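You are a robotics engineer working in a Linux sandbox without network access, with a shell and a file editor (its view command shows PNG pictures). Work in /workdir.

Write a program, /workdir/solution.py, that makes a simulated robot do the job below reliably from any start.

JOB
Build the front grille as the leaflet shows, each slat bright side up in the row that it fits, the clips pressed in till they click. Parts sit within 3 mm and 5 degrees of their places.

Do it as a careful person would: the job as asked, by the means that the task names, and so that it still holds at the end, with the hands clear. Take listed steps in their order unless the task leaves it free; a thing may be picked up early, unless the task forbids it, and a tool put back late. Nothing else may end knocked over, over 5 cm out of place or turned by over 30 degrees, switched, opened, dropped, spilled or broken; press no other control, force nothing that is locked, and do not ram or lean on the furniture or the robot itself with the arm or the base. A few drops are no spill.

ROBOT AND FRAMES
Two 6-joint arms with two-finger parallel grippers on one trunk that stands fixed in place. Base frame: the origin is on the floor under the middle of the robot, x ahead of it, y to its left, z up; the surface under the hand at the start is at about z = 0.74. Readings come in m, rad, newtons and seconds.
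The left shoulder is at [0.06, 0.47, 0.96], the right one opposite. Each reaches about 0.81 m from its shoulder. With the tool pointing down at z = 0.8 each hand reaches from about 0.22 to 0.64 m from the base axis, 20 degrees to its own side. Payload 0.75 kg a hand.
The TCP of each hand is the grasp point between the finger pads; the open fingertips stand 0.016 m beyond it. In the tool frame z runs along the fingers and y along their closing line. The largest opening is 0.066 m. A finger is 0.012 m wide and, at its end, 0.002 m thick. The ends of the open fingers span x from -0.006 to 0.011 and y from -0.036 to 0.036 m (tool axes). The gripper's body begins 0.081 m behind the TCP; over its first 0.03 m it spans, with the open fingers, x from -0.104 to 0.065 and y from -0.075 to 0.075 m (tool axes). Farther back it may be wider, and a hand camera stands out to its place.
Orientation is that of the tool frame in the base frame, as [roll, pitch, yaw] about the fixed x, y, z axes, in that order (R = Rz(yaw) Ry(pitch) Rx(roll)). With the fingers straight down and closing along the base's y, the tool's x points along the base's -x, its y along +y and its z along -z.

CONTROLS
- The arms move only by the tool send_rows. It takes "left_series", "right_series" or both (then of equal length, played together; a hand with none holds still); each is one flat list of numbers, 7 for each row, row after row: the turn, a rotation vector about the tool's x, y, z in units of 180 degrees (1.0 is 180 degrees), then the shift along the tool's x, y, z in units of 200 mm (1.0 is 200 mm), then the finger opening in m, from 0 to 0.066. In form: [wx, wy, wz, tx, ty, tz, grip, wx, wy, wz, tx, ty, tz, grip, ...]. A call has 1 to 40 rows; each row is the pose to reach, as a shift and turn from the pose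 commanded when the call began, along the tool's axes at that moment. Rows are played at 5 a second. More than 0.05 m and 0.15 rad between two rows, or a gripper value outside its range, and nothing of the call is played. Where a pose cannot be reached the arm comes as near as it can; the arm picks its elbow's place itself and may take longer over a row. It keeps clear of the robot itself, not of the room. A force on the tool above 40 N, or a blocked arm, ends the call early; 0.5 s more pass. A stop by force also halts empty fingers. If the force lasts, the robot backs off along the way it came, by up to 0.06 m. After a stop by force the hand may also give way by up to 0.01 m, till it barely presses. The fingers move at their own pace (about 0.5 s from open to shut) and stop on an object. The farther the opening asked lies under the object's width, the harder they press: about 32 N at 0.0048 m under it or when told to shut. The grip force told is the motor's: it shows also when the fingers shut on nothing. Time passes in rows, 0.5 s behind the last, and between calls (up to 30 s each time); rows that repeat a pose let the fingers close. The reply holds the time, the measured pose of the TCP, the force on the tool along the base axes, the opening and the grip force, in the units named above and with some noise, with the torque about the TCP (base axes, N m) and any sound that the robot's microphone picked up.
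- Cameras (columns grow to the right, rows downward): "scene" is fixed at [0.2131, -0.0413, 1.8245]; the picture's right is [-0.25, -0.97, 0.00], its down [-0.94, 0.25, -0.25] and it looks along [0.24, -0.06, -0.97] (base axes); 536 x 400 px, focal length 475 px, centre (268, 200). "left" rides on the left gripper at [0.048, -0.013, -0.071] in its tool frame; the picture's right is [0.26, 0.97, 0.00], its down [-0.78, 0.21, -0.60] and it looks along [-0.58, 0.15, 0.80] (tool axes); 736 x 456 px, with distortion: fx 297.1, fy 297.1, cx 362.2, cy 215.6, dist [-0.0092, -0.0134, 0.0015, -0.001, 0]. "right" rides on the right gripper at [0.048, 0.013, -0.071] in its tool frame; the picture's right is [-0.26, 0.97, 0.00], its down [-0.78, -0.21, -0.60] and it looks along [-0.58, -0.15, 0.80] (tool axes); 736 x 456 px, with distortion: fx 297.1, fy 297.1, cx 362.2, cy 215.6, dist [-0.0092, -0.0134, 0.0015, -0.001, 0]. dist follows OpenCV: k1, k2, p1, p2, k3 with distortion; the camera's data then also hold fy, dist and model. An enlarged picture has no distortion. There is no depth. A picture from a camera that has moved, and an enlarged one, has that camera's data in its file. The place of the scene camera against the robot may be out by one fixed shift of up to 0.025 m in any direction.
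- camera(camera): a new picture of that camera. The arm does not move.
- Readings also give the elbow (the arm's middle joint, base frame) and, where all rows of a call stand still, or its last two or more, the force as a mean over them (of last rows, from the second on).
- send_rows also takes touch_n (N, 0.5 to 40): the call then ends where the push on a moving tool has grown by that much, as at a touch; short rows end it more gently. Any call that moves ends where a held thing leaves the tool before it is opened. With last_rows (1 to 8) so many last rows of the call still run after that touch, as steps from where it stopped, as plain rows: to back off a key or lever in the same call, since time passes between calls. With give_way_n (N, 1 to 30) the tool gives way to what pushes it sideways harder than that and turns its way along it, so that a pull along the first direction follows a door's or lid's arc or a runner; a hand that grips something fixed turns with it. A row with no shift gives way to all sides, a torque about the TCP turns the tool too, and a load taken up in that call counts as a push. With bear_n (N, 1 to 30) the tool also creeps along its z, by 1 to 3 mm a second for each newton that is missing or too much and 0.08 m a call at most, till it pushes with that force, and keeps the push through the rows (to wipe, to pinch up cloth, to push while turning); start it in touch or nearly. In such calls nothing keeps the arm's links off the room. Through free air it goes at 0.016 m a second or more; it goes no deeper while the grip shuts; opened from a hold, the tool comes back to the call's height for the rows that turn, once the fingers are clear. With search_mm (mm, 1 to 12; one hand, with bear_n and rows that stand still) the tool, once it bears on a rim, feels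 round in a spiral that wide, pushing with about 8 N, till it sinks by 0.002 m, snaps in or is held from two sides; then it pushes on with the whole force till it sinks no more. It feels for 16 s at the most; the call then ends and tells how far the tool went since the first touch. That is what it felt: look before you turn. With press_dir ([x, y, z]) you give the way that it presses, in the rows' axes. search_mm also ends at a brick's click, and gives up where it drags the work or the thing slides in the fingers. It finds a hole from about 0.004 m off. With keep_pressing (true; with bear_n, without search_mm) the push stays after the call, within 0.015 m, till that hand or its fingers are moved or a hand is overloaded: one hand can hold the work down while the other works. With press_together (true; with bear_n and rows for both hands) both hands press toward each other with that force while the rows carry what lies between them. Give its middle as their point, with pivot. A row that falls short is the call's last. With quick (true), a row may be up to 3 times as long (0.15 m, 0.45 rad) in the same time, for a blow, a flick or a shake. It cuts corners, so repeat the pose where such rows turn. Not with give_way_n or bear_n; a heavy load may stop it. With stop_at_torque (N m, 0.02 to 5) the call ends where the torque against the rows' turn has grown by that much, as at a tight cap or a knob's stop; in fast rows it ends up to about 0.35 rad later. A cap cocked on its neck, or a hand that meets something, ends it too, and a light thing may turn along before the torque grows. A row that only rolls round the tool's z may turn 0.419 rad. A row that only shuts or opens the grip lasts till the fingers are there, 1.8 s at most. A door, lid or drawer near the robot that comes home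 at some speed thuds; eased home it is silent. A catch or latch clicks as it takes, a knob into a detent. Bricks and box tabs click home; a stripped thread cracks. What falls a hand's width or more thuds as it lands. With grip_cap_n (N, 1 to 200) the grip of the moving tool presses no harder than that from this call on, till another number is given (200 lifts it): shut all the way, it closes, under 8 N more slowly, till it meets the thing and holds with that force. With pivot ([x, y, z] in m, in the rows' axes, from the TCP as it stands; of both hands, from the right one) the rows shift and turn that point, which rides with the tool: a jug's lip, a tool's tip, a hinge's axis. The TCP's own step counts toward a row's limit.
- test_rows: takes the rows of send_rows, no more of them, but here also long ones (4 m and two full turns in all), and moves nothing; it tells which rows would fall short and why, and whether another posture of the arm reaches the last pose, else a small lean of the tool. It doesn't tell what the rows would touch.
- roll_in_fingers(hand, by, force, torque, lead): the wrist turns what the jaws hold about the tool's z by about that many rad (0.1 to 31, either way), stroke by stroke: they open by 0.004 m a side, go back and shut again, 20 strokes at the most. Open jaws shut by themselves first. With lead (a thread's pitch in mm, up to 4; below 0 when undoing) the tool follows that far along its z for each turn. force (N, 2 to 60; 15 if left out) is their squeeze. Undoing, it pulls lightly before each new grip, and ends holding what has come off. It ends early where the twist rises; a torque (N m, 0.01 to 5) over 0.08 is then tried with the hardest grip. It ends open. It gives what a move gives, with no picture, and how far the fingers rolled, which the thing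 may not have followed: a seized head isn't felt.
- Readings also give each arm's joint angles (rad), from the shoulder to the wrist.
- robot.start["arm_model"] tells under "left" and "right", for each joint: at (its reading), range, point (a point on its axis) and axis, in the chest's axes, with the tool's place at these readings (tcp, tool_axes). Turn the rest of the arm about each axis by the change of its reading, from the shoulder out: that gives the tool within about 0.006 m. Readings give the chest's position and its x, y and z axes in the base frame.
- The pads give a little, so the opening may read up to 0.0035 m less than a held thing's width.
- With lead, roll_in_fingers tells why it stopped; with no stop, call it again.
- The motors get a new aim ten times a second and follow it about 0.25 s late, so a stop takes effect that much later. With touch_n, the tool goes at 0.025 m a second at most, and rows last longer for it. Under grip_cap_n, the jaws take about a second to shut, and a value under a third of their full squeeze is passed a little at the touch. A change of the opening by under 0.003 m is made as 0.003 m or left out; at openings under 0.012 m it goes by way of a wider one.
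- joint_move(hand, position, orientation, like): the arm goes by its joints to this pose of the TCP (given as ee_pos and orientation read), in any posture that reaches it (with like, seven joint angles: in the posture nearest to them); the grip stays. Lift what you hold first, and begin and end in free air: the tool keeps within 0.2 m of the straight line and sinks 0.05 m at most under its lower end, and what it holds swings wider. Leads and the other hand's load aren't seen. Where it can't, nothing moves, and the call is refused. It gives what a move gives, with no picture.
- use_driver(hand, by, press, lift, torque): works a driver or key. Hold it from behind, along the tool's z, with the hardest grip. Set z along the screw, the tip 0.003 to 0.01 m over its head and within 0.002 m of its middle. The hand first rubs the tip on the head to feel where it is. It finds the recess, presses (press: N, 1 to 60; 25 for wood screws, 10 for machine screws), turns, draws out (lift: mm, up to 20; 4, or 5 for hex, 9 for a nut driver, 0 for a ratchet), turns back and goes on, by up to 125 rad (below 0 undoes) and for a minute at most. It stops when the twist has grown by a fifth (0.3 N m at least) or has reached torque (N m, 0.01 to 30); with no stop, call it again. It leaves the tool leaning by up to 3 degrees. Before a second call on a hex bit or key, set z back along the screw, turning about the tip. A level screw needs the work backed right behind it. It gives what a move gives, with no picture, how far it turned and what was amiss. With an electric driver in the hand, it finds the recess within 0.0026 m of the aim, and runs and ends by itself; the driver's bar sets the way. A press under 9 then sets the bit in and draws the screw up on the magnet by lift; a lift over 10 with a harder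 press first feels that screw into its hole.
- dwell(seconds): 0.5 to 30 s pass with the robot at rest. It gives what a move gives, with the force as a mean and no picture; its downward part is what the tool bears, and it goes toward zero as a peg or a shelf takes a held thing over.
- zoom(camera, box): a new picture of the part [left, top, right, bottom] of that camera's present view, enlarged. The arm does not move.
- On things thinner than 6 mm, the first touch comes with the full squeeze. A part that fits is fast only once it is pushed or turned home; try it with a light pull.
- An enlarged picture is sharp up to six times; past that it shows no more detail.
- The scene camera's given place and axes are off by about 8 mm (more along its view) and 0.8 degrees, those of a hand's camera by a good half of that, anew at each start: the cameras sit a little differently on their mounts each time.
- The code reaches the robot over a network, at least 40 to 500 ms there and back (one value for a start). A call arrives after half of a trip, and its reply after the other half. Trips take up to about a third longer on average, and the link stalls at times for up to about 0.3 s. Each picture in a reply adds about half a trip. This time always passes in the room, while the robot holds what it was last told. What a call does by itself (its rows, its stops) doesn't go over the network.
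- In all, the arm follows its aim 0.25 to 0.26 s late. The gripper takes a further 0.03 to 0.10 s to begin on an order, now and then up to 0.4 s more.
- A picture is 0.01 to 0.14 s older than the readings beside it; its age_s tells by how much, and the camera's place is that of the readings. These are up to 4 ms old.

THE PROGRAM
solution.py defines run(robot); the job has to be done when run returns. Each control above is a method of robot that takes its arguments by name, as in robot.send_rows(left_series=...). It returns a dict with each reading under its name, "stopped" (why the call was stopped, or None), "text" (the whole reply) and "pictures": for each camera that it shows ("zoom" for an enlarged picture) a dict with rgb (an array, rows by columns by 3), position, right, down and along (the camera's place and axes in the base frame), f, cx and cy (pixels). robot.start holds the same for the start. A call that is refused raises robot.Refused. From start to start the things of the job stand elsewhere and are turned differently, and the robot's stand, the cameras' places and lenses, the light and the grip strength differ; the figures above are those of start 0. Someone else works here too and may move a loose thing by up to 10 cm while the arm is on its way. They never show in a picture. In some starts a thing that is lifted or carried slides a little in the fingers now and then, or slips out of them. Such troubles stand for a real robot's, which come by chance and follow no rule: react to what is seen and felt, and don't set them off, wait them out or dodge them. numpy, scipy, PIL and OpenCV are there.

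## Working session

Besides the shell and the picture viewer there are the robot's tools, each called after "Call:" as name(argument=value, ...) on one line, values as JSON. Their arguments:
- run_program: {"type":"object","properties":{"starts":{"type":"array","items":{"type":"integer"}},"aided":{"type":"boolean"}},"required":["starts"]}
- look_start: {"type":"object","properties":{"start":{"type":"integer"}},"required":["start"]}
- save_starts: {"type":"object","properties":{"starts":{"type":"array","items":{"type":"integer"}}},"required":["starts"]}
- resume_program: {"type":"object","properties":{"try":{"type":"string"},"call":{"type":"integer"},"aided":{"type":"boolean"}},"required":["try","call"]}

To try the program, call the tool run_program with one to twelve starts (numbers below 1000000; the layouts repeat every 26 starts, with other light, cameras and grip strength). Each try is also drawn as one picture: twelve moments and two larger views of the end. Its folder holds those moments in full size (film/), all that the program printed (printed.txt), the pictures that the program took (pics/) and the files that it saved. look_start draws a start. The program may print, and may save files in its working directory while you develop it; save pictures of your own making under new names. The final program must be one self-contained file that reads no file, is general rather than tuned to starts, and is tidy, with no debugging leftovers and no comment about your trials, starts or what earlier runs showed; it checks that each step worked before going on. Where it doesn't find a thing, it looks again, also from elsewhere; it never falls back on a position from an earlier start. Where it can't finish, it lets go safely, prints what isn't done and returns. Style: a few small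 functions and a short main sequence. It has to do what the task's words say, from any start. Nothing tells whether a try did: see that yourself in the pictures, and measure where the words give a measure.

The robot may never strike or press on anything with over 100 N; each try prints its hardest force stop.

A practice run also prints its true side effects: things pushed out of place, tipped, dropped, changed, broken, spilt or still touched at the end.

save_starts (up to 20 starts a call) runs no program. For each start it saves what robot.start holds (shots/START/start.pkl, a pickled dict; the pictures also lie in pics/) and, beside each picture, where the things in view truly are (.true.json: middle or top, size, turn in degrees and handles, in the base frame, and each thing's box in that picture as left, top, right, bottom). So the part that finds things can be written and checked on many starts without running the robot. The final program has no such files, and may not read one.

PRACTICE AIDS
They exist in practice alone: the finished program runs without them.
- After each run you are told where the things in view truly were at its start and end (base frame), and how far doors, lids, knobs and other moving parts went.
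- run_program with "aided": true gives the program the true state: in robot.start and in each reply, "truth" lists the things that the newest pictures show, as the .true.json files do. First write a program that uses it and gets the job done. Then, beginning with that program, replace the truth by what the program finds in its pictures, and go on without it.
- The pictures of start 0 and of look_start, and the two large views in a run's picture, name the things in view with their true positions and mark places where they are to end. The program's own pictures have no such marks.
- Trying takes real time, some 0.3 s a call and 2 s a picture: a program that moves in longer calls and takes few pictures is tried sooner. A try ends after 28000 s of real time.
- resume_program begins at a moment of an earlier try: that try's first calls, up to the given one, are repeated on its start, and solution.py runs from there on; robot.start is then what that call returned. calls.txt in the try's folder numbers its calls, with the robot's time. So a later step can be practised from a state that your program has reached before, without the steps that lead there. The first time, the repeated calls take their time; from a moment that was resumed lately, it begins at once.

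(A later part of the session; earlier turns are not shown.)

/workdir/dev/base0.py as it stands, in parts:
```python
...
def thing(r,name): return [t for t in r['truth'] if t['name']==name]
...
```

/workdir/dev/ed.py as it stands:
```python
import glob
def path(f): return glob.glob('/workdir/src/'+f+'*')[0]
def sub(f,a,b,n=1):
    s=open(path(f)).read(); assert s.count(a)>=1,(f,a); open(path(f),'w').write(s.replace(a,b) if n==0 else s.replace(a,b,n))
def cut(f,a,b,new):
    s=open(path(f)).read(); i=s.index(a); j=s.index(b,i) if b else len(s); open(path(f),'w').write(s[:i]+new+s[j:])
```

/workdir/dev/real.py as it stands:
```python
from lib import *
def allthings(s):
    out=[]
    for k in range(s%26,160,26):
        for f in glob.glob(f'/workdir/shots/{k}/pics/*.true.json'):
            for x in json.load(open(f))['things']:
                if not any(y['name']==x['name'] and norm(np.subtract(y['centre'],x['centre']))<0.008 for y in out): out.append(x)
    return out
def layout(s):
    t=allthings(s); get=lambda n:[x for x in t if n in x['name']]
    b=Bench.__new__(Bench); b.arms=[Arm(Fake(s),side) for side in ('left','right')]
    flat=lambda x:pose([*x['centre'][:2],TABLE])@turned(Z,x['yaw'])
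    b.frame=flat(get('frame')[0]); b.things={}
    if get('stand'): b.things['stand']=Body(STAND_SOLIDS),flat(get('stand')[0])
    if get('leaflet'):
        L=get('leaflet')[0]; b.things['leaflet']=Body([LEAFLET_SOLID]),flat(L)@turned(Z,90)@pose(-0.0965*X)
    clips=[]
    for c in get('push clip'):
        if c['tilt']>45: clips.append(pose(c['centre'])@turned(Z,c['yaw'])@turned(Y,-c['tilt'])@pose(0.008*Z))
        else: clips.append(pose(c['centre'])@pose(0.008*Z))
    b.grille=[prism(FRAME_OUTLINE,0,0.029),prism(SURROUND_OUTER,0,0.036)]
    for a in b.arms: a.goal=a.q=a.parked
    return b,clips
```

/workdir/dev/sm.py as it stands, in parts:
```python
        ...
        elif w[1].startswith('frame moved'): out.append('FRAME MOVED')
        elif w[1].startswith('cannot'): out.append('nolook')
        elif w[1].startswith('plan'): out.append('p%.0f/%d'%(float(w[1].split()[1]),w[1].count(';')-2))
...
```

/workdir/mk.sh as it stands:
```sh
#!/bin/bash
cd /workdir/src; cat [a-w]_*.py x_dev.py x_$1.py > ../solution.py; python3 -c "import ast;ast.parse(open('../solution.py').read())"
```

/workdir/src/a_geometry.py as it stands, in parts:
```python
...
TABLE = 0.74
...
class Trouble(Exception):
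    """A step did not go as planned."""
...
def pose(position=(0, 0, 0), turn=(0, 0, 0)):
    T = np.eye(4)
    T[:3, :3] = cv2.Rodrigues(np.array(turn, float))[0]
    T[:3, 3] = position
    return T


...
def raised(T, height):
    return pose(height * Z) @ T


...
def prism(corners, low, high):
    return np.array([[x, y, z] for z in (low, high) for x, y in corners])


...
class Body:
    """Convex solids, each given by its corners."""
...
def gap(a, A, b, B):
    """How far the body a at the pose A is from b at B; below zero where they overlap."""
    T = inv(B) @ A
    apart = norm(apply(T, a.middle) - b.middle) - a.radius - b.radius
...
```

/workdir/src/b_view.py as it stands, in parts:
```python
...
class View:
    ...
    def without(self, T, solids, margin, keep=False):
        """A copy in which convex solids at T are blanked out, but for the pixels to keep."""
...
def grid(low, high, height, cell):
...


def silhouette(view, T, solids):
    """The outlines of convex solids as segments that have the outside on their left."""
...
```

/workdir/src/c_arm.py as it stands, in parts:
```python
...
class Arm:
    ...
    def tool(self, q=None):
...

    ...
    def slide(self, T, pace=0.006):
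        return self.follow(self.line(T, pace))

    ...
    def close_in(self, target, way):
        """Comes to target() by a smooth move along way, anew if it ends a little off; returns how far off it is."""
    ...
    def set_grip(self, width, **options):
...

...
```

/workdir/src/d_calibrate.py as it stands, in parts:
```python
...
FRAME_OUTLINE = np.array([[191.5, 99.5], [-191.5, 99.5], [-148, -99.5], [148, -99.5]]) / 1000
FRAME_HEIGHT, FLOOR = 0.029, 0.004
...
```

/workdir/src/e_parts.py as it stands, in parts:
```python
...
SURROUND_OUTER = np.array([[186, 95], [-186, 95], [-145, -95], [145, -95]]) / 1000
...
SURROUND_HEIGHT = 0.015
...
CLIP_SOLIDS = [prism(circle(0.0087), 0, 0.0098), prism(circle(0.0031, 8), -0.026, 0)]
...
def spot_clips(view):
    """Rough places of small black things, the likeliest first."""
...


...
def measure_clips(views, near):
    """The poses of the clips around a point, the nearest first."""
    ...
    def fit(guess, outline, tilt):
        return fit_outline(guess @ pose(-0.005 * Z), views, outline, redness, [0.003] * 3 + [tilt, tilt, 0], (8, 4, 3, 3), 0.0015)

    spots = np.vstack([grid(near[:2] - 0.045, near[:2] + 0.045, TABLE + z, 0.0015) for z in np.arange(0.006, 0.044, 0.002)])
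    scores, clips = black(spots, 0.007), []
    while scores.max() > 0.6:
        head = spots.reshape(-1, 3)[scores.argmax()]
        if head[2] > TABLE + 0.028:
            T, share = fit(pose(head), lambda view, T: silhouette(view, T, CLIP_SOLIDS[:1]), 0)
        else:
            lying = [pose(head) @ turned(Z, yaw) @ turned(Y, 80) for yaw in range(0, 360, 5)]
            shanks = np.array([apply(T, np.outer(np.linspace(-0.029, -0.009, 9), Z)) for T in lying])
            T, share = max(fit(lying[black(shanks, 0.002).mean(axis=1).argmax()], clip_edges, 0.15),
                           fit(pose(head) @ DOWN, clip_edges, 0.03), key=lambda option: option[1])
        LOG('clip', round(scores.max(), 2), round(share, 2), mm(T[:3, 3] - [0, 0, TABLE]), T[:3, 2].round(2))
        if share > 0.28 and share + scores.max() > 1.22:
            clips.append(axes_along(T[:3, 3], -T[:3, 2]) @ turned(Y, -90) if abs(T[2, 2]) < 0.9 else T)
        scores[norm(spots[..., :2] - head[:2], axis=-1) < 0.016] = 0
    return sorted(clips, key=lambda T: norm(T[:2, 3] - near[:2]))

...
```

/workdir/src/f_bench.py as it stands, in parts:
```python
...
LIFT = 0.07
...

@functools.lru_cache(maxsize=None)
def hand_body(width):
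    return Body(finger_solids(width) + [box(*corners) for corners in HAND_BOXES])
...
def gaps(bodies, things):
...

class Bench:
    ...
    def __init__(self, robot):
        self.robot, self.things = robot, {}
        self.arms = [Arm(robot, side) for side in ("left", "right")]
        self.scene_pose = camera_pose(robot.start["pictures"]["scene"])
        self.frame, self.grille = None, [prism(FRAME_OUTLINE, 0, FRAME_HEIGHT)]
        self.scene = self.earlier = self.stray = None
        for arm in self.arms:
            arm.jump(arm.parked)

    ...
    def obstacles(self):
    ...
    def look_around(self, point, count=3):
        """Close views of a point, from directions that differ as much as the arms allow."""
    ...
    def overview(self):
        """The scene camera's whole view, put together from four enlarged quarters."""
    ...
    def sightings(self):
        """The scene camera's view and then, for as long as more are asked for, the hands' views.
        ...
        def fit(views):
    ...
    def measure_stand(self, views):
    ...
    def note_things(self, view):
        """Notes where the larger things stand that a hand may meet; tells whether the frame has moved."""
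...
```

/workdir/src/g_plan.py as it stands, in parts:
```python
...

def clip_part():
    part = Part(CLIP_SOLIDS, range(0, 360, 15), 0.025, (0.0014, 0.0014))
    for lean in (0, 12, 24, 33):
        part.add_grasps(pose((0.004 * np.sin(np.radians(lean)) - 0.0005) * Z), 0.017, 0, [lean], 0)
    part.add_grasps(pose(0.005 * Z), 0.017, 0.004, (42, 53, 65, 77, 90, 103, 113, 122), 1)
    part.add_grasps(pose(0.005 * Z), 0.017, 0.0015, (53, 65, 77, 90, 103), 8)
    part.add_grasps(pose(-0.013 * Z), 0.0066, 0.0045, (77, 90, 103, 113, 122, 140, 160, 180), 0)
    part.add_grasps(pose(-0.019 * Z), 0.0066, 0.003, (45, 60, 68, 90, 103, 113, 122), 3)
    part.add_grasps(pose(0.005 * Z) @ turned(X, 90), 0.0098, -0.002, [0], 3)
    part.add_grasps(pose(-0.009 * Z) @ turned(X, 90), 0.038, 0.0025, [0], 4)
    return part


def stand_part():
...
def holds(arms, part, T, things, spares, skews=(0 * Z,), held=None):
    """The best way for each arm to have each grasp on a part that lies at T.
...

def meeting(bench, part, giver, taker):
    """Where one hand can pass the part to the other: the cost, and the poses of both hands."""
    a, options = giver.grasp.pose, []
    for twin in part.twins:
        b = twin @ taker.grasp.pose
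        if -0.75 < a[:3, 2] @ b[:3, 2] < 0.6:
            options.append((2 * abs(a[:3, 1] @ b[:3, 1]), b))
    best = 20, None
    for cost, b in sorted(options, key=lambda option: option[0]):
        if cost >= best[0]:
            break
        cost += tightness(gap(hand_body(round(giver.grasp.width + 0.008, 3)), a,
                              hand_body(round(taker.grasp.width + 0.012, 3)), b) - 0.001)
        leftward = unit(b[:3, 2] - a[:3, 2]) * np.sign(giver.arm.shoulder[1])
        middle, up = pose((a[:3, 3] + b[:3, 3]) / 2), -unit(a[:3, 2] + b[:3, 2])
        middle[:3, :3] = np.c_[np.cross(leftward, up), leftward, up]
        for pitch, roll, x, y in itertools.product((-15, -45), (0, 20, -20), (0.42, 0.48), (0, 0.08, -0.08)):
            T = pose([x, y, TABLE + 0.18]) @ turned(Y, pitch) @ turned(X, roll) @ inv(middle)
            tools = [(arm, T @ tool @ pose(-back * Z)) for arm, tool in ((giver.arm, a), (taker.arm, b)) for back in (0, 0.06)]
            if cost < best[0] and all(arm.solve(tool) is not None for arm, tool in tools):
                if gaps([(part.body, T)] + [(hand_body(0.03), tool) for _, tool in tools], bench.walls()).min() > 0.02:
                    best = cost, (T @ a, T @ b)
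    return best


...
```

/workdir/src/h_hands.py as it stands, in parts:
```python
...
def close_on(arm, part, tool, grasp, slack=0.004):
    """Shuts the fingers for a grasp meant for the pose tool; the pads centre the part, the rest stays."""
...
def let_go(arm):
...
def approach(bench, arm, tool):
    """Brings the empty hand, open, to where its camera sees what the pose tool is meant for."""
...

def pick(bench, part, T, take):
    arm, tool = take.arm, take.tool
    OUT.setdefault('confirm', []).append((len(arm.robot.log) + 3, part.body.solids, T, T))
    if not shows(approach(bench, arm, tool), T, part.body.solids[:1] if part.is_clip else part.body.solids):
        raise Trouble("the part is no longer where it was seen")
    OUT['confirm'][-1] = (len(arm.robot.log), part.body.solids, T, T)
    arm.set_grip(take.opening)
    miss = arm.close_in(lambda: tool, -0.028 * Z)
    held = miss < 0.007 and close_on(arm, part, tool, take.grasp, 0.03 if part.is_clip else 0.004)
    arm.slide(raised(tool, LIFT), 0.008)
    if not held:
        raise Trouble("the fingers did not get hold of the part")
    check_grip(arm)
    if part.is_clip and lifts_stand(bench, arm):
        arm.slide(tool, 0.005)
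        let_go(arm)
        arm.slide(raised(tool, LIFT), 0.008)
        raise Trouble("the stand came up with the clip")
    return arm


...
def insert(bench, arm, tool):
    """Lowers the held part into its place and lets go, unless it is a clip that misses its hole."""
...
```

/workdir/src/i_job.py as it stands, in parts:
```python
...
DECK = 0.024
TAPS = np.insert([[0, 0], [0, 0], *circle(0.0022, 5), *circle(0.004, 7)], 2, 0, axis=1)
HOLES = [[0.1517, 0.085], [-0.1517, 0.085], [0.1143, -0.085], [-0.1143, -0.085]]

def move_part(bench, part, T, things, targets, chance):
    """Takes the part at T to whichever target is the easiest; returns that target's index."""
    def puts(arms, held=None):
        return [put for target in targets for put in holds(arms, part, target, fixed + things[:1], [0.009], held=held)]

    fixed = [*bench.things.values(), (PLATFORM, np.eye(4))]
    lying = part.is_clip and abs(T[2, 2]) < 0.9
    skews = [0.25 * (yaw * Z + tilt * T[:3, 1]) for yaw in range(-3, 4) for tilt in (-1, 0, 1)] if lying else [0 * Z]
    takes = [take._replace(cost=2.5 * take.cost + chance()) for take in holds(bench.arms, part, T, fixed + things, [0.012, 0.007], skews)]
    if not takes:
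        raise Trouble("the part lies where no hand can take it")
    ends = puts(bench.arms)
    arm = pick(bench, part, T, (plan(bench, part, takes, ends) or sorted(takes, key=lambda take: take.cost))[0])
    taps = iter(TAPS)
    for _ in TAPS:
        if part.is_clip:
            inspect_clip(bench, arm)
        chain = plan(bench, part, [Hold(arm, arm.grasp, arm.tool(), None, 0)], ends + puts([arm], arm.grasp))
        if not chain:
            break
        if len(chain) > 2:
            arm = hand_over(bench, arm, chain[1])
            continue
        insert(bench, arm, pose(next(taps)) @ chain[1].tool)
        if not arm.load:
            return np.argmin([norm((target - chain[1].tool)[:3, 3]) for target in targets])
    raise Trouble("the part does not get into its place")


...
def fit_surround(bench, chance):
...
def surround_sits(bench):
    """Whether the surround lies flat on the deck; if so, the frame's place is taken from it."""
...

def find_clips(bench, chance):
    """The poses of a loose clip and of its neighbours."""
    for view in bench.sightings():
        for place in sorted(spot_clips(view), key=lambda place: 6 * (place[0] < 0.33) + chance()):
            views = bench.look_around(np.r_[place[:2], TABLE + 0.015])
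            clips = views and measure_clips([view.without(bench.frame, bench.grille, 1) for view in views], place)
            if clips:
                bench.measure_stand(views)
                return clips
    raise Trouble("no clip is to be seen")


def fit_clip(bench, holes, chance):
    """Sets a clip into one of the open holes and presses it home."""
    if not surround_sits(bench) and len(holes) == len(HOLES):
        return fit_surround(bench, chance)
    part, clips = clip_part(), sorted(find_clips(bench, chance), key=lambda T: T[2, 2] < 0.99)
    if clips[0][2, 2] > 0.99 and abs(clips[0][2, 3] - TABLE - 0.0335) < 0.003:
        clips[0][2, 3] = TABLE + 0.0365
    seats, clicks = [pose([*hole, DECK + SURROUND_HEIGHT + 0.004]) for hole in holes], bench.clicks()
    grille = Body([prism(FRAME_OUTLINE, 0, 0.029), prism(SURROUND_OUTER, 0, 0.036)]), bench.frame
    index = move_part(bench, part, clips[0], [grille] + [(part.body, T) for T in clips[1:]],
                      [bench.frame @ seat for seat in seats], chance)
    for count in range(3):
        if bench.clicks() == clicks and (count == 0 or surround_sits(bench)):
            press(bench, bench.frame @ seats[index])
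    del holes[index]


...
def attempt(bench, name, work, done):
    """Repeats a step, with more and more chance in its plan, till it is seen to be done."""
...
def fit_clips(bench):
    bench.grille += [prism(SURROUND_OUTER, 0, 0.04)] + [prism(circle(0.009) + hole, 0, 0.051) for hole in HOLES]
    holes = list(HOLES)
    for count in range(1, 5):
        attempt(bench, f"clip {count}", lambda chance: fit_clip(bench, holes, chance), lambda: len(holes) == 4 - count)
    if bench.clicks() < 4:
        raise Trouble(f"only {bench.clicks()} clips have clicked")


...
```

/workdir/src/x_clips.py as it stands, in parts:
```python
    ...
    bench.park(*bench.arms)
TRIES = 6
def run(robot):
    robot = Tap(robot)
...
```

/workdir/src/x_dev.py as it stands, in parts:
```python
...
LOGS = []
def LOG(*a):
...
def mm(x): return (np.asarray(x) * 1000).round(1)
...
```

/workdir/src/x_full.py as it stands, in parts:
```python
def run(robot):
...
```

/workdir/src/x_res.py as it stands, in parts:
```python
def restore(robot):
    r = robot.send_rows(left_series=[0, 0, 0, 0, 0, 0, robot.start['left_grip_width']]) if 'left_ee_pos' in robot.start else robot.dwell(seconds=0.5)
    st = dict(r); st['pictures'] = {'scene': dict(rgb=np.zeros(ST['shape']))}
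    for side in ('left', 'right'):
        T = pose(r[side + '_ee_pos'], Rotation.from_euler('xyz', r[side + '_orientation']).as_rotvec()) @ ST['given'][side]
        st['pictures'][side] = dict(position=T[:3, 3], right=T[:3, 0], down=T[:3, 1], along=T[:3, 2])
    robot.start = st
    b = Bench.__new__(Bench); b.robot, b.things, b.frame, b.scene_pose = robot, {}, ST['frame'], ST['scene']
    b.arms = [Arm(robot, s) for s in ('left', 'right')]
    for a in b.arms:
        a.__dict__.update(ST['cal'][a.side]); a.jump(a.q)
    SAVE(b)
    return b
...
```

```bash
cd /workdir; python3 - <<'E'
import sys; sys.path.insert(0,'dev')
from ed import *
sub('g_','''def meeting(''','''def takes_of(arms, part, T, things):
    lying = part.is_clip and abs(T[2, 2]) < 0.9
    skews = [0.25 * (yaw * Z + tilt * T[:3, 1]) for yaw in range(-3, 4) for tilt in (-1, 0, 1)] if lying else [0 * Z]
    return holds(arms, part, T, things, [0.012, 0.007], skews)


def meeting(''')
cut('i_','    fixed = [*bench.things','    if not takes:','''    fixed = bench.obstacles()
    takes = [take._replace(cost=2.5 * take.cost + chance()) for take in takes_of(bench.arms, part, T, fixed + things)]
''')
sub('i_','''HOLES = [''','''GRILLE = Body([prism(FRAME_OUTLINE, 0, FRAME_HEIGHT), prism(SURROUND_OUTER, 0, 0.036)])
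EASY = 6.5
HOLES = [''')
cut('i_','def find_clips','    for count in range(3):','''def around_clip(bench, T, clips):
    return [(GRILLE, bench.frame)] + [(clip_part().body, S) for S in clips if S is not T]


def hardness(bench, T, clips, shift=0 * Z):
    """The cost of the easiest take of the clip at T, were it shifted along with the stand."""
    things = [(body, pose(shift * (name == "stand")) @ S) for name, (body, S) in bench.things.items()]
    takes = takes_of(bench.arms, clip_part(), pose(shift) @ T, things + around_clip(bench, T, clips))
    return min((take.cost for take in takes), default=40)


def find_clips(bench, chance):
    """The loose clips that are seen till an easy one turns up, the easiest first."""
    found = []
    for view in bench.sightings():
        for place in sorted(spot_clips(view), key=lambda place: 6 * (place[0] < 0.33) + chance()):
            views = bench.look_around(np.r_[place[:2], TABLE + 0.015])
            clips = views and measure_clips([view.without(bench.frame, bench.grille, 1) for view in views], place)
            if clips:
                bench.measure_stand(views)
            found += [(hardness(bench, T, clips), T) for T in clips if all(norm((T - S)[:3, 3]) > 0.008 for _, S in found)]
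            LOG('hardness', [round(cost, 1) for cost, _ in found])
            if any(cost < EASY for cost, _ in found):
                break
        if found:
            return [T for _, T in sorted(found, key=lambda clip: clip[0] + chance() / 3)]
    raise Trouble("no clip is to be seen")


def stand_hold(bench, shift):
    """The best hold on a post by which the stand can be slid that far; None if there is none."""
    part, (body, T) = stand_part(), bench.things["stand"]
    things = [thing for thing in bench.obstacles() if thing[0] is not body] + [(GRILLE, bench.frame)]
    starts, ends = (holds(bench.arms, part, S, things, [0.012]) for S in (T, pose(shift) @ T))
    pairs = [(a.cost + b.cost, a) for a in starts for b in ends if a.arm is b.arm and a.grasp is b.grasp]
    return min(pairs, key=lambda pair: pair[0], default=(0, None))[1]


def helpful_shift(bench, clips):
    """The free shift of the stand that makes the clips on it easiest to take; None if none helps."""
    (stand, T), clip = bench.things["stand"], clip_part().body
    riders = [S for S in clips if gap(clip, S, stand, T) < 0.006]
    things = [thing for thing in bench.obstacles() if thing[0] is not stand] + [(GRILLE, bench.frame)]
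    things += [(clip, S) for S in clips if gap(clip, S, stand, T) >= 0.006]
    options = [(sum(hardness(bench, S, []) for S in riders) - 1.5, None)]
    for shift in grid([-0.06, -0.18], [0.01, 0.19], 0, 0.03)[::2].reshape(-1, 3):
        way = [(stand, pose(share * shift) @ T) for share in (0.25, 0.5, 0.75, 1)]
        if riders and gaps(way, things).min() > 0.012:
            options.append((sum(hardness(bench, S, [], shift) for S in riders) + 10 * norm(shift), shift))
    options.sort(key=lambda option: option[0])
    LOG('shifts', *['%.1f %s' % (cost, shift if shift is None else mm(shift[:2])) for cost, shift in options[:4]], [o[0] + 1.5 for o in options if o[1] is None])
    return next(shift for _, shift in options if shift is None or stand_hold(bench, shift))


def slide_stand(bench, shift):
    take = stand_hold(bench, shift)
    if take is None:
        raise Trouble("the stand is out of reach")
    approach(bench, take.arm, take.tool)
    if grasp_part(stand_part(), take):
        try:
            take.arm.slide(pose(shift) @ take.tool, 0.003)
        finally:
            let_go(take.arm)
    take.arm.slide(raised(take.arm.tool(), LIFT), 0.008)


def stand_offset(bench):
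    """How far the stand is from where it stood before it was drawn near."""
    bench.note_things(bench.overview())
    if "stand" not in bench.things:
        raise Trouble("the stand is not to be seen")
    bench.measure_stand(bench.look_around(bench.things["stand"][1][:3, 3] + 0.02 * Z, 2))
    return bench.things["stand"][1][:3, 3] - bench.stand_home


def fit_clip(bench, holes, chance):
    """Sets a clip into one of the open holes and presses it home, or first draws its stand near."""
    if not surround_sits(bench) and len(holes) == len(HOLES):
        return fit_surround(bench, chance)
    clips = find_clips(bench, chance)
    if "stand" in bench.things and bench.stand_home is None and hardness(bench, clips[0], clips) > EASY:
        shift = helpful_shift(bench, clips)
        if shift is not None:
            bench.stand_home = bench.things["stand"][1][:3, 3]
            return slide_stand(bench, shift)
    seats, clicks = [pose([*hole, DECK + SURROUND_HEIGHT + 0.004]) for hole in holes], bench.clicks()
    index = move_part(bench, clip_part(), clips[0], around_clip(bench, clips[0], clips),
                      [bench.frame @ seat for seat in seats], chance)
''')
sub('i_','''    if bench.clicks() < 4:''','''    if bench.stand_home is not None:
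        attempt(bench, "the stand", lambda _: slide_stand(bench, -stand_offset(bench)), lambda: norm(stand_offset(bench)) < 0.02)
    if bench.clicks() < 4:''')
sub('f_','self.scene = self.earlier = self.stray = None','self.scene = self.earlier = self.stray = self.stand_home = None')
sub('h_','''def pick(''','''def grasp_part(part, take):
    """Comes down on the part and shuts the fingers; tells whether they hold it."""
    take.arm.set_grip(take.opening)
    miss = take.arm.close_in(lambda: take.tool, -0.028 * Z)
    return miss < 0.007 and close_on(take.arm, part, take.tool, take.grasp, 0.03 if part.is_clip else 0.004)


def pick(''')
cut('h_','''    arm.set_grip(take.opening)
    miss = arm''','    arm.slide(raised(tool, LIFT), 0.008)\n    if not held','''    held = grasp_part(part, take)
''')
sub('g_','def clip_part():','@functools.lru_cache(maxsize=None)\ndef clip_part():')
sub('e_','''            T, share = fit(pose(head), lambda view, T: silhouette(view, T, CLIP_SOLIDS[:1]), 0)
''','''            T, share = fit(pose(head), lambda view, T: silhouette(view, T, CLIP_SOLIDS[:1]), 0)
            if abs(T[2, 3] - TABLE - 0.0335) < 0.003:
                T[2, 3] = TABLE + 0.0365
''')
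sub('x_res','b.arms = [Arm','b.grille = [prism(FRAME_OUTLINE, 0, FRAME_HEIGHT)]; b.scene = b.earlier = b.stray = b.stand_home = None\n    b.arms = [Arm')
E
cat > dev/m30.py <<'E'
from real import *
for s in eval(sys.argv[1]):
    b,clips=layout(s); t=time.time(); hs=[hardness(b,T,clips) for T in clips]; hard=[T for T,h in zip(clips,hs) if h>EASY]
    print(s,np.round(hs,1),end=' ')
    if hard:
        sh=helpful_shift(b,hard); print(LOGS[-1],'->',sh,end=' ')
        if sh is not None: h=stand_hold(b,sh); print(h.arm.side,round(h.cost,1),mm(h.grasp.spot),round(np.degrees(np.arccos(-h.tool[2,2]))),end=' ')
    print('%.0fs'%(time.time()-t),flush=True)
E
cd dev; (python3 m30.py 'range(0,26,2)' > /workdir/tmp/a0.txt 2>&1 &  python3 m30.py 'range(1,26,2)' > /workdir/tmp/a1.txt 2>&1; wait); sort -n /workdir/tmp/a[01].txt | tr -s ' '
```

```text
Still running in the background as job /tmp/bash_jobs.1000/e837881e8fd8 (pid 14377).
```

```bash
sort -n /workdir/tmp/a[01].txt | tr -s ' '
```

```text
0 [5.8 6.7 6.2 2.6] shifts 5.2 None 6.5 [-30. 0.] 6.7 [0. 0.] 6.8 [ 0. -60.] [np.float64(6.717004330840622)] -> None 23s
1 [8.5 8.7 5.8 1.6] shifts 14.9 [ 0. -180.] 15.0 [ 0. -120.] 15.7 None 16.0 [ 0. -60.] [np.float64(17.247967747443752)] -> [ 0. -0.18 0. ] right 0.2 [82.5 0. 29. ] 12 65s
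2 [1.8 8.2 7.7 5.7] shifts 14.1 [ 0. 120.] 14.1 [ 0. 180.] 14.4 None 14.4 [ 0. -180.] [np.float64(15.936630093910193)] -> [0. 0.12 0. ] left 1.6 [-82.5 0. 29. ] 24 10s
3 [18.1 4.5 1.2 7. ] shifts 5.5 None 7.0 [0. 0.] 7.0 [-30. -60.] 7.5 [ 0. -60.] [np.float64(6.9656884446325495)] -> None 17s
4 [ 5.8 11.2 6.2 0.6] shifts 6.3 None 7.4 [ 0. -120.] 7.8 [ 0. -60.] 7.8 [0. 0.] [np.float64(7.836585439859181)] -> None 66s
5 [14.1 8.2 8.6 0.3] shifts 21.1 [ -30. -120.] 21.2 [ -30. -180.] 21.4 [-30. -60.] 21.6 [ 0. -120.] [np.float64(30.822006088923015)] -> [-0.03 -0.12 0. ] right 0.7 [82.5 0. 29. ] 24 15s
6 [18.1 0.6 1.4 7.8] shifts 9.9 [-30. 180.] 10.8 [ 0. -180.] 10.8 [-30. 120.] 11.2 [ 0. 180.] [np.float64(25.871388707834214)] -> [ 0. -0.18 0. ] right 0.7 [82.5 0. 29. ] 24 51s
7 [2.5 8.6 7. 6.9] shifts 19.7 [ 0. -120.] 19.8 [ -30. -120.] 20.0 [-30. 0.] 20.4 [ -30. -180.] [np.float64(22.458826214836705)] -> [ 0. -0.12 0. ] right 1.2 [82.5 0. 29. ] 24 11s
8 [4.7 8.6 4. 1.5] shifts 5.4 [ -60. -120.] 5.6 [-60. -60.] 6.0 [ -60. -180.] 6.0 [ -30. -180.] [np.float64(7.9892820623194964)] -> [-0.06 -0.12 0. ] right 0.8 [82.5 0. 29. ] 24 115s
9 [1.2 8.5 7.1 7.4] shifts 19.7 [-30. -60.] 19.7 [ -30. -120.] 19.8 [ 0. -120.] 19.9 [ -30. -180.] [np.float64(23.068583359338074)] -> [-0.03 -0.06 0. ] right 0.3 [82.5 0. 29. ] 12 20s
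10 [ 2.2 10.6 13.1 8.4] shifts 20.1 [ -30. -180.] 20.4 [ -60. -120.] 20.9 [-60. 180.] 21.3 [-60. 0.] [np.float64(32.00660449198725)] -> [-0.03 -0.18 0. ] right 2.3 [82.5 0. 29. ] 42 117s
11 [ 7.1 6.8 8.6 11.3] shifts 13.6 [ -30. -120.] 13.8 [ -30. -180.] 14.0 [-30. -60.] 14.9 [ 0. -60.] [np.float64(17.597646497060563)] -> [-0.03 -0.12 0. ] right 0.2 [82.5 0. 29. ] 12 117s
12 [ 2.5 12.6 7.8 8.4] shifts 21.8 [-30. -60.] 21.8 [ -30. -120.] 21.9 [ -30. -180.] 22.3 [ 0. -120.] [np.float64(28.790144012774935)] -> [-0.03 -0.06 0. ] right 1.4 [82.5 0. 29. ] 24 86s
13 [1.2 7.4 5.9 2.4] shifts 5.9 None 6.9 [-30. 60.] 7.0 [-30. 0.] 7.3 [ 0. 60.] [np.float64(7.356960073822211)] -> None 11s
15 [1.2 8.6 8.9 2.6] shifts 14.1 [-30. 120.] 14.3 [ -60. -120.] 14.4 [-30. 180.] 14.4 [ 0. 180.] [np.float64(17.565091359439293)] -> [-0.03 0.12 0. ] left 0.7 [-82.5 0. 29. ] 24 16s
17 [6.9 9.4 7.7 3.2] shifts 15.1 [ -30. -180.] 15.2 [ 0. -180.] 15.5 None 15.9 [ 0. -120.] [np.float64(17.036657382034242)] -> [-0.03 -0.18 0. ] right 0.8 [82.5 0. 29. ] 12 12s
19 [ 6.7 9.8 12.3 10.1] shifts 26.4 [-60. 180.] 26.7 [-30. 180.] 28.1 [-30. 120.] 28.3 [ 0. 180.] [np.float64(38.92681894752387)] -> [-0.06 0.18 0. ] left 1.1 [-82.5 0. 29. ] 24 102s
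21 [5.5 2.5 6.2 2.5] 11s
23 [4.7 5.8 5.2 1.9] 15s
25 [11.1 24.4 6.7 1.3] shifts 15.9 [ 0. -180.] 17.9 [ 0. -120.] 24.2 [ 0. -60.] 29.6 None [np.float64(31.075476070156185)] -> [ 0. -0.18 0. ] right 0.7 [82.5 0. 29. ] 24 44s
```

```bash
kill -- -$(cat /tmp/bash_jobs.1000/e837881e8fd8/pid); cd /workdir/dev; sed -i 's/else: clips.append(pose(c\[.centre.\])@pose(0.008\*Z))/else: clips.append(pose([*c["centre"][:2],TABLE+0.0365]))/' real.py; python3 - <<'E'
from real import *
import cProfile,pstats
b,clips=layout(14); T=[T for T in clips if T[2,2]<0.9][1]
cProfile.run('print(hardness(b,T,clips))','/workdir/tmp/p'); pstats.Stats('/workdir/tmp/p').sort_stats('cumtime').print_stats(12)
E
```

```text
9.905188279664733
Fri Jan  1 22:50:33 2027    /workdir/tmp/p

         7133691 function calls (7080807 primitive calls) in 7.256 seconds

   Ordered by: cumulative time
   List reduced from 129 to 12 due to restriction <12>

   ncalls  tottime  percall  cumtime  percall filename:lineno(function)
        1    0.000    0.000    7.257    7.257 {built-in method builtins.exec}
        1    0.000    0.000    7.257    7.257 <string>:1(<module>)
        1    0.000    0.000    7.257    7.257 /workdir/src/i_job.py:138(hardness)
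        1    0.000    0.000    7.246    7.246 /workdir/src/g_plan.py:103(takes_of)
        1    0.528    0.528    7.246    7.246 /workdir/src/g_plan.py:72(holds)
    24869    0.122    0.000    3.583    0.000 /workdir/src/a_geometry.py:123(gap)
84272/31388    0.069    0.000    3.521    0.000 {built-in method builtins.min}
     1913    0.007    0.000    3.290    0.002 /workdir/src/f_bench.py:22(gaps)
    34434    0.016    0.000    3.271    0.000 /workdir/src/f_bench.py:23(<genexpr>)
    39082    0.019    0.000    2.532    0.000 /workdir/src/a_geometry.py:119(distance)
   281226    1.498    0.000    2.460    0.000 /workdir/src/a_geometry.py:120(<genexpr>)
   174075    0.265    0.000    1.313    0.000 /workdir/src/a_geometry.py:31(pose)
```

```bash
cd /workdir; python3 - <<'E'
import sys; sys.path.insert(0,'dev')
from ed import *
sub('i_','for shift in grid([-0.06, -0.18], [0.01, 0.19], 0, 0.03)[::2].reshape(-1, 3):','for shift in map(np.array, itertools.product((0, -0.03, -0.06), (-0.18, -0.1, 0.1, 0.18), [0])):')
sub('i_','''    """The loose clips that are seen till an easy one turns up, the easiest first."""''','''    """The loose clips that are seen till an easy one turns up, the easiest first, and whether that one is easy."""''')
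sub('i_','''            return [T for _, T in sorted(found, key=lambda clip: clip[0] + chance() / 3)]''','''            found.sort(key=lambda clip: clip[0] + chance() / 3)
            return [T for _, T in found], found[0][0] < EASY''')
sub('i_','''    clips = find_clips(bench, chance)
    if "stand" in bench.things and bench.stand_home is None and hardness(bench, clips[0], clips) > EASY:''','''    clips, easy = find_clips(bench, chance)
    if not easy and "stand" in bench.things and bench.stand_home is None:''')
E
cd dev; (timeout 560 python3 m30.py 'range(0,26,2)' > /workdir/tmp/a0.txt 2>&1 &  timeout 560 python3 m30.py 'range(1,26,2)' > /workdir/tmp/a1.txt 2>&1; wait); sort -n /workdir/tmp/a[01].txt | tr -s ' ' | sed 's/np.float64//'
```

```text
0 [5.8 3.2 6.2 2.6] 20s
1 [ 4.6 11.4 3.2 1.6] shifts 7.2 None 7.8 [ 0. -100.] 7.9 [ 0. -180.] 13.0 [ 0. 180.] [(8.701003064200956)] -> None 50s
2 [1.8 4.2 3.2 2.6] 4s
3 [18.1 4.5 1.2 3.2] shifts -1.5 None [0.0] -> None 14s
4 [ 5.8 11.2 2.5 0.6] shifts 6.3 None 7.3 [ 0. -100.] 7.9 [ 0. -180.] 16.5 [ 0. 180.] [(7.836585439859181)] -> None 52s
5 [6.9 4.2 3.4 0.3] shifts 4.1 [ -30. -180.] 4.2 [ -30. -100.] 4.6 [-30. 180.] 4.6 [-30. 100.] [(6.898614439172892)] -> [-0.03 -0.18 0. ] right 0.7 [82.5 0. 29. ] 24 7s
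6 [18.1 0.6 1.4 4.5] shifts 2.7 [ 0. 100.] 3.2 [ 0. 180.] 3.2 [-30. 180.] 3.5 [-30. 100.] [(18.082146505204946)] -> [0. 0.1 0. ] right 2.2 [82.5 0. 29. ] 42 42s
7 [2.5 4.2 4. 3.7] 3s
8 [4.7 8.6 4. 1.5] shifts 5.2 [ -60. -100.] 6.0 [ -60. -180.] 6.0 [ -30. -180.] 6.5 None [(7.9892820623194964)] -> [-0.06 -0.1 0. ] right 0.8 [82.5 0. 29. ] 24 90s
9 [1.2 4.1 3.2 2.3] 4s
10 [ 2.2 10.6 7. 4.5] shifts 9.5 [ -30. -180.] 9.6 [-60. 180.] 9.7 [-60. 100.] 9.8 [-30. 180.] [(17.576941902623076)] -> [-0.03 -0.18 0. ] right 2.3 [82.5 0. 29. ] 42 83s
11 [ 7.1 2.3 8.6 11.3] shifts 7.1 [ -30. -100.] 7.4 [ -30. -180.] 8.5 [ 0. -100.] 8.8 [ 0. -180.] [(10.833681046965822)] -> [-0.03 -0.1 0. ] right 0.2 [82.5 0. 29. ] 12 96s
12 [ 2.5 12.6 3.9 3.9] shifts 9.0 [ 0. -100.] 9.0 [ -30. -100.] 9.3 [ -30. -180.] 9.8 [-30. 180.] [(12.613069318544945)] -> [ 0. -0.1 0. ] right 1.4 [82.5 0. 29. ] 24 63s
13 [1.2 3.7 5.9 2.4] 9s
14 [3. 9.9 9. 4. ] shifts 14.0 [ 0. -100.] 14.3 [ 0. -180.] 17.4 None 23.1 [-30. 100.] [(18.87239647407179)] -> [ 0. -0.1 0. ] right 1.4 [82.5 0. 29. ] 24 76s
15 [1.2 3.3 4.1 2.6] 8s
16 [17.3 12.2 2.3 2.2] shifts 8.7 [ -30. -100.] 8.8 [ -30. -180.] 9.4 [ 0. -180.] 9.7 [ 0. -100.] [(12.230179817664038)] -> [-0.03 -0.1 0. ] right 0.4 [82.5 0. 29. ] 0 48s
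17 [6.9 4. 3.2 3.2] shifts -1.5 None [0.0] -> None 9s
19 [6.7 4.6 6.8 5.4] shifts 8.8 [-60. 180.] 8.9 [-30. 180.] 9.4 [-30. 100.] 9.6 [ 0. 180.] [(13.511731221211079)] -> [-0.06 0.18 0. ] left 1.1 [-82.5 0. 29. ] 24 76s
21 [7.9 2.5 2.3 2.5] shifts -1.5 None [0.0] -> None 12s
23 [4.7 5.8 5.2 1.9] 16s
25 [11.1 24.4 3.9 1.3] shifts 9.8 [ 0. -180.] 15.5 [ 0. -100.] 22.9 None [(24.365597572801768)] -> [ 0. -0.18 0. ] right 0.7 [82.5 0. 29. ] 24 36s
```

```bash
cd /workdir; python3 - <<'E'
import sys; sys.path.insert(0,'dev')
from ed import *
sub('i_','EASY = 6.5','EASY = 8.5')
sub('i_','for S in riders) - 1.5, None)]','for S in riders) - 2, None)]')
sub('i_','[o[0] + 1.5 for o in options if o[1] is None]','[round(float(o[0]) + 2, 1) for o in options if o[1] is None]')
sub('i_','[round(cost, 1) for cost, _ in found]','[round(float(cost), 1) for cost, _ in found]')
sub('x_clips','TRIES = 6\n','')
E
sed -i "s/elif w\[1\].startswith('cannot')/elif w[1].startswith('shifts'): out.append('SHIFT(%s)'%re.sub(r' +',' ',w[1][7:27]))\n        elif w[1].startswith('cannot')/" dev/sm.py; ./mk.sh clips
```

```text
(no output)
```

Call:
run_program(starts=[118,124,116,120,122,129], aided=true)

```text
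start 118: the program ran to its end; ended at 1498 s after 732 calls; force stops 0; side effects: none; picture: runs/046_start118/film.png
truly, at the start (base frame, m): grille frame middle [0.401, -0.049, 0.755], turned -85.0 degrees; shortest grille slat middle [0.461, 0.257, 0.76], turned 1.0 degrees; short grille slat middle [0.484, 0.445, 0.748], turned -19.0 degrees; medium grille slat middle [0.476, 0.215, 0.76], turned -176.0 degrees; long grille slat middle [0.46, 0.297, 0.76], turned 1.0 degrees; longest grille slat middle [0.536, 0.328, 0.76], turned 179.0 degrees; grille surround middle [0.381, -0.495, 0.747], turned 74.0 degrees; push clip middle [0.592, 0.118, 0.747], turned 68.0 degrees; push clip middle [0.583, -0.041, 0.752], turned -175.0 degrees; push clip middle [0.638, -0.118, 0.752], turned 93.0 degrees; push clip middle [0.646, -0.165, 0.766], turned -66.0 degrees; slat rest middle [0.46, 0.297, 0.746], turned 1.0 degrees; clip stand middle [0.612, -0.09, 0.757], turned -66.0 degrees
truly, at the end (base frame, m): grille frame middle [0.4, -0.049, 0.755], turned -85.0 degrees; shortest grille slat middle [0.461, 0.257, 0.76], turned 1.0 degrees; short grille slat middle [0.484, 0.445, 0.748], turned -19.0 degrees; medium grille slat middle [0.476, 0.215, 0.76], turned -176.0 degrees; long grille slat middle [0.46, 0.297, 0.76], turned 1.0 degrees; longest grille slat middle [0.536, 0.328, 0.76], turned 179.0 degrees; grille surround middle [0.401, -0.05, 0.772], turned -85.0 degrees; push clip middle [0.326, -0.171, 0.771], turned -44.0 degrees; push clip middle [0.306, 0.057, 0.771], turned 138.0 degrees; push clip middle [0.472, 0.109, 0.771], turned -74.0 degrees; push clip middle [0.498, -0.193, 0.771], turned -66.0 degrees

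start 124: the program ran to its end; ended at 1795 s after 793 calls; force stops 0; side effects: none; picture: runs/046_start124/film.png
truly, at the start (base frame, m): grille frame middle [0.416, -0.095, 0.755], turned -88.0 degrees; shortest grille slat middle [0.444, 0.191, 0.76], turned -12.0 degrees; short grille slat middle [0.537, 0.348, 0.748], turned 15.0 degrees; medium grille slat middle [0.436, 0.152, 0.76], turned -12.0 degrees; long grille slat middle [0.452, 0.231, 0.76], turned -12.0 degrees; longest grille slat middle [0.461, 0.27, 0.76], turned -12.0 degrees; grille surround middle [0.545, -0.483, 0.747], turned 156.0 degrees; push clip middle [0.602, 0.044, 0.747], turned 148.0 degrees; push clip middle [0.646, -0.113, 0.752], turned 76.0 degrees; push clip middle [0.616, -0.201, 0.752], turned 48.0 degrees; push clip middle [0.619, -0.253, 0.766], turned -103.0 degrees; slat rest middle [0.452, 0.231, 0.746], turned -12.0 degrees; clip stand middle [0.638, -0.172, 0.757], turned -103.0 degrees
truly, at the end (base frame, m): grille frame middle [0.416, -0.096, 0.755], turned -88.0 degrees; shortest grille slat middle [0.444, 0.191, 0.76], turned -12.0 degrees; short grille slat middle [0.537, 0.348, 0.748], turned 15.0 degrees; medium grille slat middle [0.436, 0.152, 0.76], turned -12.0 degrees; long grille slat middle [0.452, 0.231, 0.76], turned -12.0 degrees; longest grille slat middle [0.461, 0.27, 0.76], turned -12.0 degrees; grille surround middle [0.416, -0.096, 0.772], turned -88.0 degrees; push clip middle [0.335, -0.213, 0.771], turned -46.0 degrees; push clip middle [0.496, 0.058, 0.771], turned 21.0 degrees; push clip middle [0.327, 0.015, 0.771], turned -71.0 degrees

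start 116: the program ran to its end; ended at 800 s after 430 calls; force stops 0; side effects: none; picture: runs/046_start116/film.png
truly, at the start (base frame, m): grille frame middle [0.383, -0.077, 0.755], turned -92.0 degrees; shortest grille slat middle [0.511, 0.201, 0.76], turned 7.0 degrees; short grille slat middle [0.442, 0.444, 0.748], turned 179.0 degrees; medium grille slat middle [0.516, 0.161, 0.76], turned 7.0 degrees; long grille slat middle [0.506, 0.24, 0.76], turned 7.0 degrees; longest grille slat middle [0.501, 0.28, 0.76], turned 7.0 degrees; grille surround middle [0.507, -0.501, 0.747], turned -150.0 degrees; push clip middle [0.6, 0.049, 0.747], turned -29.0 degrees; push clip middle [0.577, -0.047, 0.752], turned 54.0 degrees; push clip middle [0.612, -0.109, 0.766], turned -60.0 degrees; push clip middle [0.64, -0.156, 0.766], turned -60.0 degrees; slat rest middle [0.506, 0.24, 0.746], turned 7.0 degrees; clip stand middle [0.599, -0.085, 0.757], turned -60.0 degrees
truly, at the end (base frame, m): grille frame middle [0.383, -0.077, 0.755], turned -92.0 degrees; shortest grille slat middle [0.511, 0.201, 0.76], turned 7.0 degrees; short grille slat middle [0.442, 0.444, 0.748], turned 179.0 degrees; medium grille slat middle [0.516, 0.161, 0.76], turned 7.0 degrees; long grille slat middle [0.506, 0.24, 0.76], turned 7.0 degrees; longest grille slat middle [0.501, 0.28, 0.76], turned 7.0 degrees; grille surround middle [0.383, -0.077, 0.772], turned -92.0 degrees; push clip middle [0.473, 0.072, 0.771], turned 45.0 degrees; push clip middle [0.294, -0.188, 0.771], turned 84.0 degrees; push clip middle [0.462, -0.231, 0.771], turned -61.0 degrees; push clip middle [0.302, 0.04, 0.771], turned -12.0 degrees

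start 120: the program ran to its end; ended at 7452 s after 4294 calls; force stops 0; side effects: none; picture: runs/046_start120/film.png
truly, at the start (base frame, m): grille frame middle [0.448, -0.169, 0.755], turned -92.0 degrees; shortest grille slat middle [0.437, 0.116, 0.76], turned -2.0 degrees; short grille slat middle [0.481, 0.297, 0.748], turned 7.0 degrees; medium grille slat middle [0.436, 0.076, 0.76], turned -2.0 degrees; long grille slat middle [0.439, 0.156, 0.76], turned -2.0 degrees; longest grille slat middle [0.44, 0.196, 0.76], turned -2.0 degrees; grille surround middle [0.498, -0.497, 0.747], turned 178.0 degrees; push clip middle [0.609, -0.032, 0.747], turned -141.0 degrees; push clip middle [0.633, -0.188, 0.752], turned -177.0 degrees; push clip middle [0.616, -0.265, 0.766], turned -103.0 degrees; push clip middle [0.604, -0.319, 0.766], turned -103.0 degrees; slat rest middle [0.439, 0.156, 0.746], turned -2.0 degrees; clip stand middle [0.623, -0.238, 0.757], turned -103.0 degrees
truly, at the end (base frame, m): grille frame middle [0.443, -0.173, 0.755], turned -91.0 degrees; shortest grille slat middle [0.437, 0.116, 0.76], turned -2.0 degrees; short grille slat middle [0.481, 0.297, 0.748], turned 7.0 degrees; medium grille slat middle [0.436, 0.076, 0.76], turned -2.0 degrees; long grille slat middle [0.439, 0.156, 0.76], turned -2.0 degrees; longest grille slat middle [0.44, 0.196, 0.76], turned -2.0 degrees; grille surround middle [0.443, -0.173, 0.772], turned -91.0 degrees; push clip middle [0.361, -0.057, 0.771], turned -60.0 degrees
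NOT DONE clip 4 is not in place

start 122: the program ran to its end; ended at 1423 s after 643 calls; force stops 0; side effects: none; picture: runs/046_start122/film.png
truly, at the start (base frame, m): grille frame middle [0.398, 0.045, 0.755], turned -88.0 degrees; shortest grille slat middle [0.433, 0.332, 0.76], turned 7.0 degrees; short grille slat middle [0.418, 0.451, 0.76], turned 7.0 degrees; medium grille slat middle [0.531, 0.276, 0.745], turned -175.0 degrees; long grille slat middle [0.428, 0.372, 0.76], turned 7.0 degrees; longest grille slat middle [0.423, 0.411, 0.76], turned 7.0 degrees; grille surround middle [0.479, -0.412, 0.747], turned -10.0 degrees; push clip middle [0.572, 0.075, 0.752], turned -23.0 degrees; push clip middle [0.573, 0.038, 0.766], turned -78.0 degrees; push clip middle [0.585, 0.004, 0.752], turned -153.0 degrees; push clip middle [0.595, -0.07, 0.766], turned -78.0 degrees; slat rest middle [0.428, 0.372, 0.746], turned 7.0 degrees; clip stand middle [0.578, 0.011, 0.757], turned -78.0 degrees
truly, at the end (base frame, m): grille frame middle [0.398, 0.046, 0.755], turned -88.0 degrees; shortest grille slat middle [0.433, 0.332, 0.76], turned 7.0 degrees; short grille slat middle [0.418, 0.451, 0.76], turned 7.0 degrees; medium grille slat middle [0.531, 0.276, 0.745], turned -175.0 degrees; long grille slat middle [0.428, 0.372, 0.76], turned 7.0 degrees; longest grille slat middle [0.423, 0.411, 0.76], turned 7.0 degrees; grille surround middle [0.398, 0.046, 0.772], turned -88.0 degrees; push clip middle [0.31, 0.158, 0.771], turned -162.0 degrees; push clip middle [0.316, -0.071, 0.771], turned -94.0 degrees; push clip middle [0.479, 0.2, 0.771], turned 159.0 degrees; push clip middle [0.487, -0.103, 0.771], turned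 -75.0 degrees

start 129: the program ran to its end; ended at 2118 s after 1033 calls; force stops 0; side effects: none; picture: runs/046_start129/film.png
truly, at the start (base frame, m): grille frame middle [0.415, 0.0, 0.755], turned -95.0 degrees; shortest grille slat middle [0.451, 0.328, 0.76], turned -7.0 degrees; short grille slat middle [0.465, 0.447, 0.76], turned -7.0 degrees; medium grille slat middle [0.446, 0.288, 0.76], turned -7.0 degrees; long grille slat middle [0.456, 0.367, 0.76], turned -7.0 degrees; longest grille slat middle [0.46, 0.407, 0.76], turned -7.0 degrees; grille surround middle [0.541, -0.427, 0.747], turned 168.0 degrees; push clip middle [0.543, 0.104, 0.747], turned -71.0 degrees; push clip middle [0.584, 0.035, 0.752], turned 20.0 degrees; push clip middle [0.58, -0.063, 0.766], turned -85.0 degrees; push clip middle [0.599, -0.195, 0.747], turned 76.0 degrees; clip stand middle [0.578, -0.035, 0.757], turned -85.0 degrees
truly, at the end (base frame, m): grille frame middle [0.413, -0.001, 0.755], turned -94.0 degrees; shortest grille slat middle [0.451, 0.328, 0.76], turned -7.0 degrees; short grille slat middle [0.465, 0.447, 0.76], turned -7.0 degrees; medium grille slat middle [0.446, 0.288, 0.76], turned -7.0 degrees; long grille slat middle [0.456, 0.367, 0.76], turned -7.0 degrees; longest grille slat middle [0.46, 0.407, 0.76], turned -7.0 degrees; grille surround middle [0.413, -0.001, 0.772], turned -94.0 degrees; push clip middle [0.51, 0.144, 0.771], turned 169.0 degrees; push clip middle [0.487, -0.158, 0.771], turned 36.0 degrees; push clip middle [0.337, 0.12, 0.771], turned -83.0 degrees
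```

```bash
cd /workdir; python3 dev/sm.py 46 | cut -c1-900
```

```text
116 12 | S@89 p0/0 p0/0 | c1@134 p10/0 p1/0 click | c2@211 p10/0 p1/0 click | c3@283 p24/0 p3/0 click | c4@354 p7/0 p2/0 click
    
118 14 | S@89 p1/0 p0/0 | c1@134 p10/0 p1/0 click | c2@217 p22/1 p12/1 p0/0 click | c3@320 p24/1 p8/1 p0/0 click | c4@419 SHIFT(7.6 [ 0. -180.] 8.) | c4'@542 p30/1 p8/1 p0/0 click | S@688
    
120 16 | S@89 p0/0 p0/0 | c1@134 p5/0 p0/0 click | c2@220 p6/0 p0/0 click | c3@291 SHIFT(9.5 None 10.6 [ 0.) p39/1 p10/1 p18/2 p10/1 p2/0 p2/0 NOCLICK T(there is no clip in the hole) | c3'@505 SHIFT(-2.0 None [0.0]
) p43/1 p10/1 p2/0 p2/0 p12/1 p1/0 p2/0 p3/0 p17/2 p8/1 p0/0 click | c4@771 T(no clip is to be seen) | c4'@1206 T(no clip is to be seen) | c4''@1651 T(no clip is to be seen) | c4'''@2096 T(no clip is to be seen) | c4''''@2532 T(no clip is to be seen) | c4'''''@2977 T(no clip is to be seen) | c4''''''@3413 T(no clip is to be seen) | c4'''''''@3858 T(no clip is to be seen)
    NOT DONE clip 4 is not in place
122 18 | S@89 p1/0 p1/0 | c1@140 p11/0 p1/0 click | c2@215 p11/0 p1/0 click | c3@289 SHIFT(19.3 [ 0. -180.] 2) | c3'@361 p34/1 p8/1 p0/0 click | c4@486 p55/1 p10/1 p0/0 click | S@603
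    
124 20 | S@90 p0/0 p0/0 | c1@135 p6/0 p0/0 click | c2@207 p19/0 T(the fingers did not get hold of the p) | c2'@240 p19/1 p8/1 p0/0 click | c3@343 p17/0 T(the fingers did not get hold of the p) | c3'@381 p16/0 T(the fingers did not get hold of the p) | c3''@439 p15/0 p4/0 click | c4@554 SHIFT(9.3 [ -60. -100.] 9.) | c4'@646 p28/1 p11/1 p2/0 click | S@754
    
129 25 | S@89 p0/0 p0/0 | c1@135 p11/0 p1/0 click | c2@211 p8/0 p1/0 click | c3@296 SHIFT(10.9 [ 0. 180.] 11.) | c3'@372 p32/1 p8/1 p0/0 click | c4@504 p80/2 T(the fingers did not get hold of the p) | c4'@837 p67/2 p17/2 p9/1 p1/0 click | S@988
    
```

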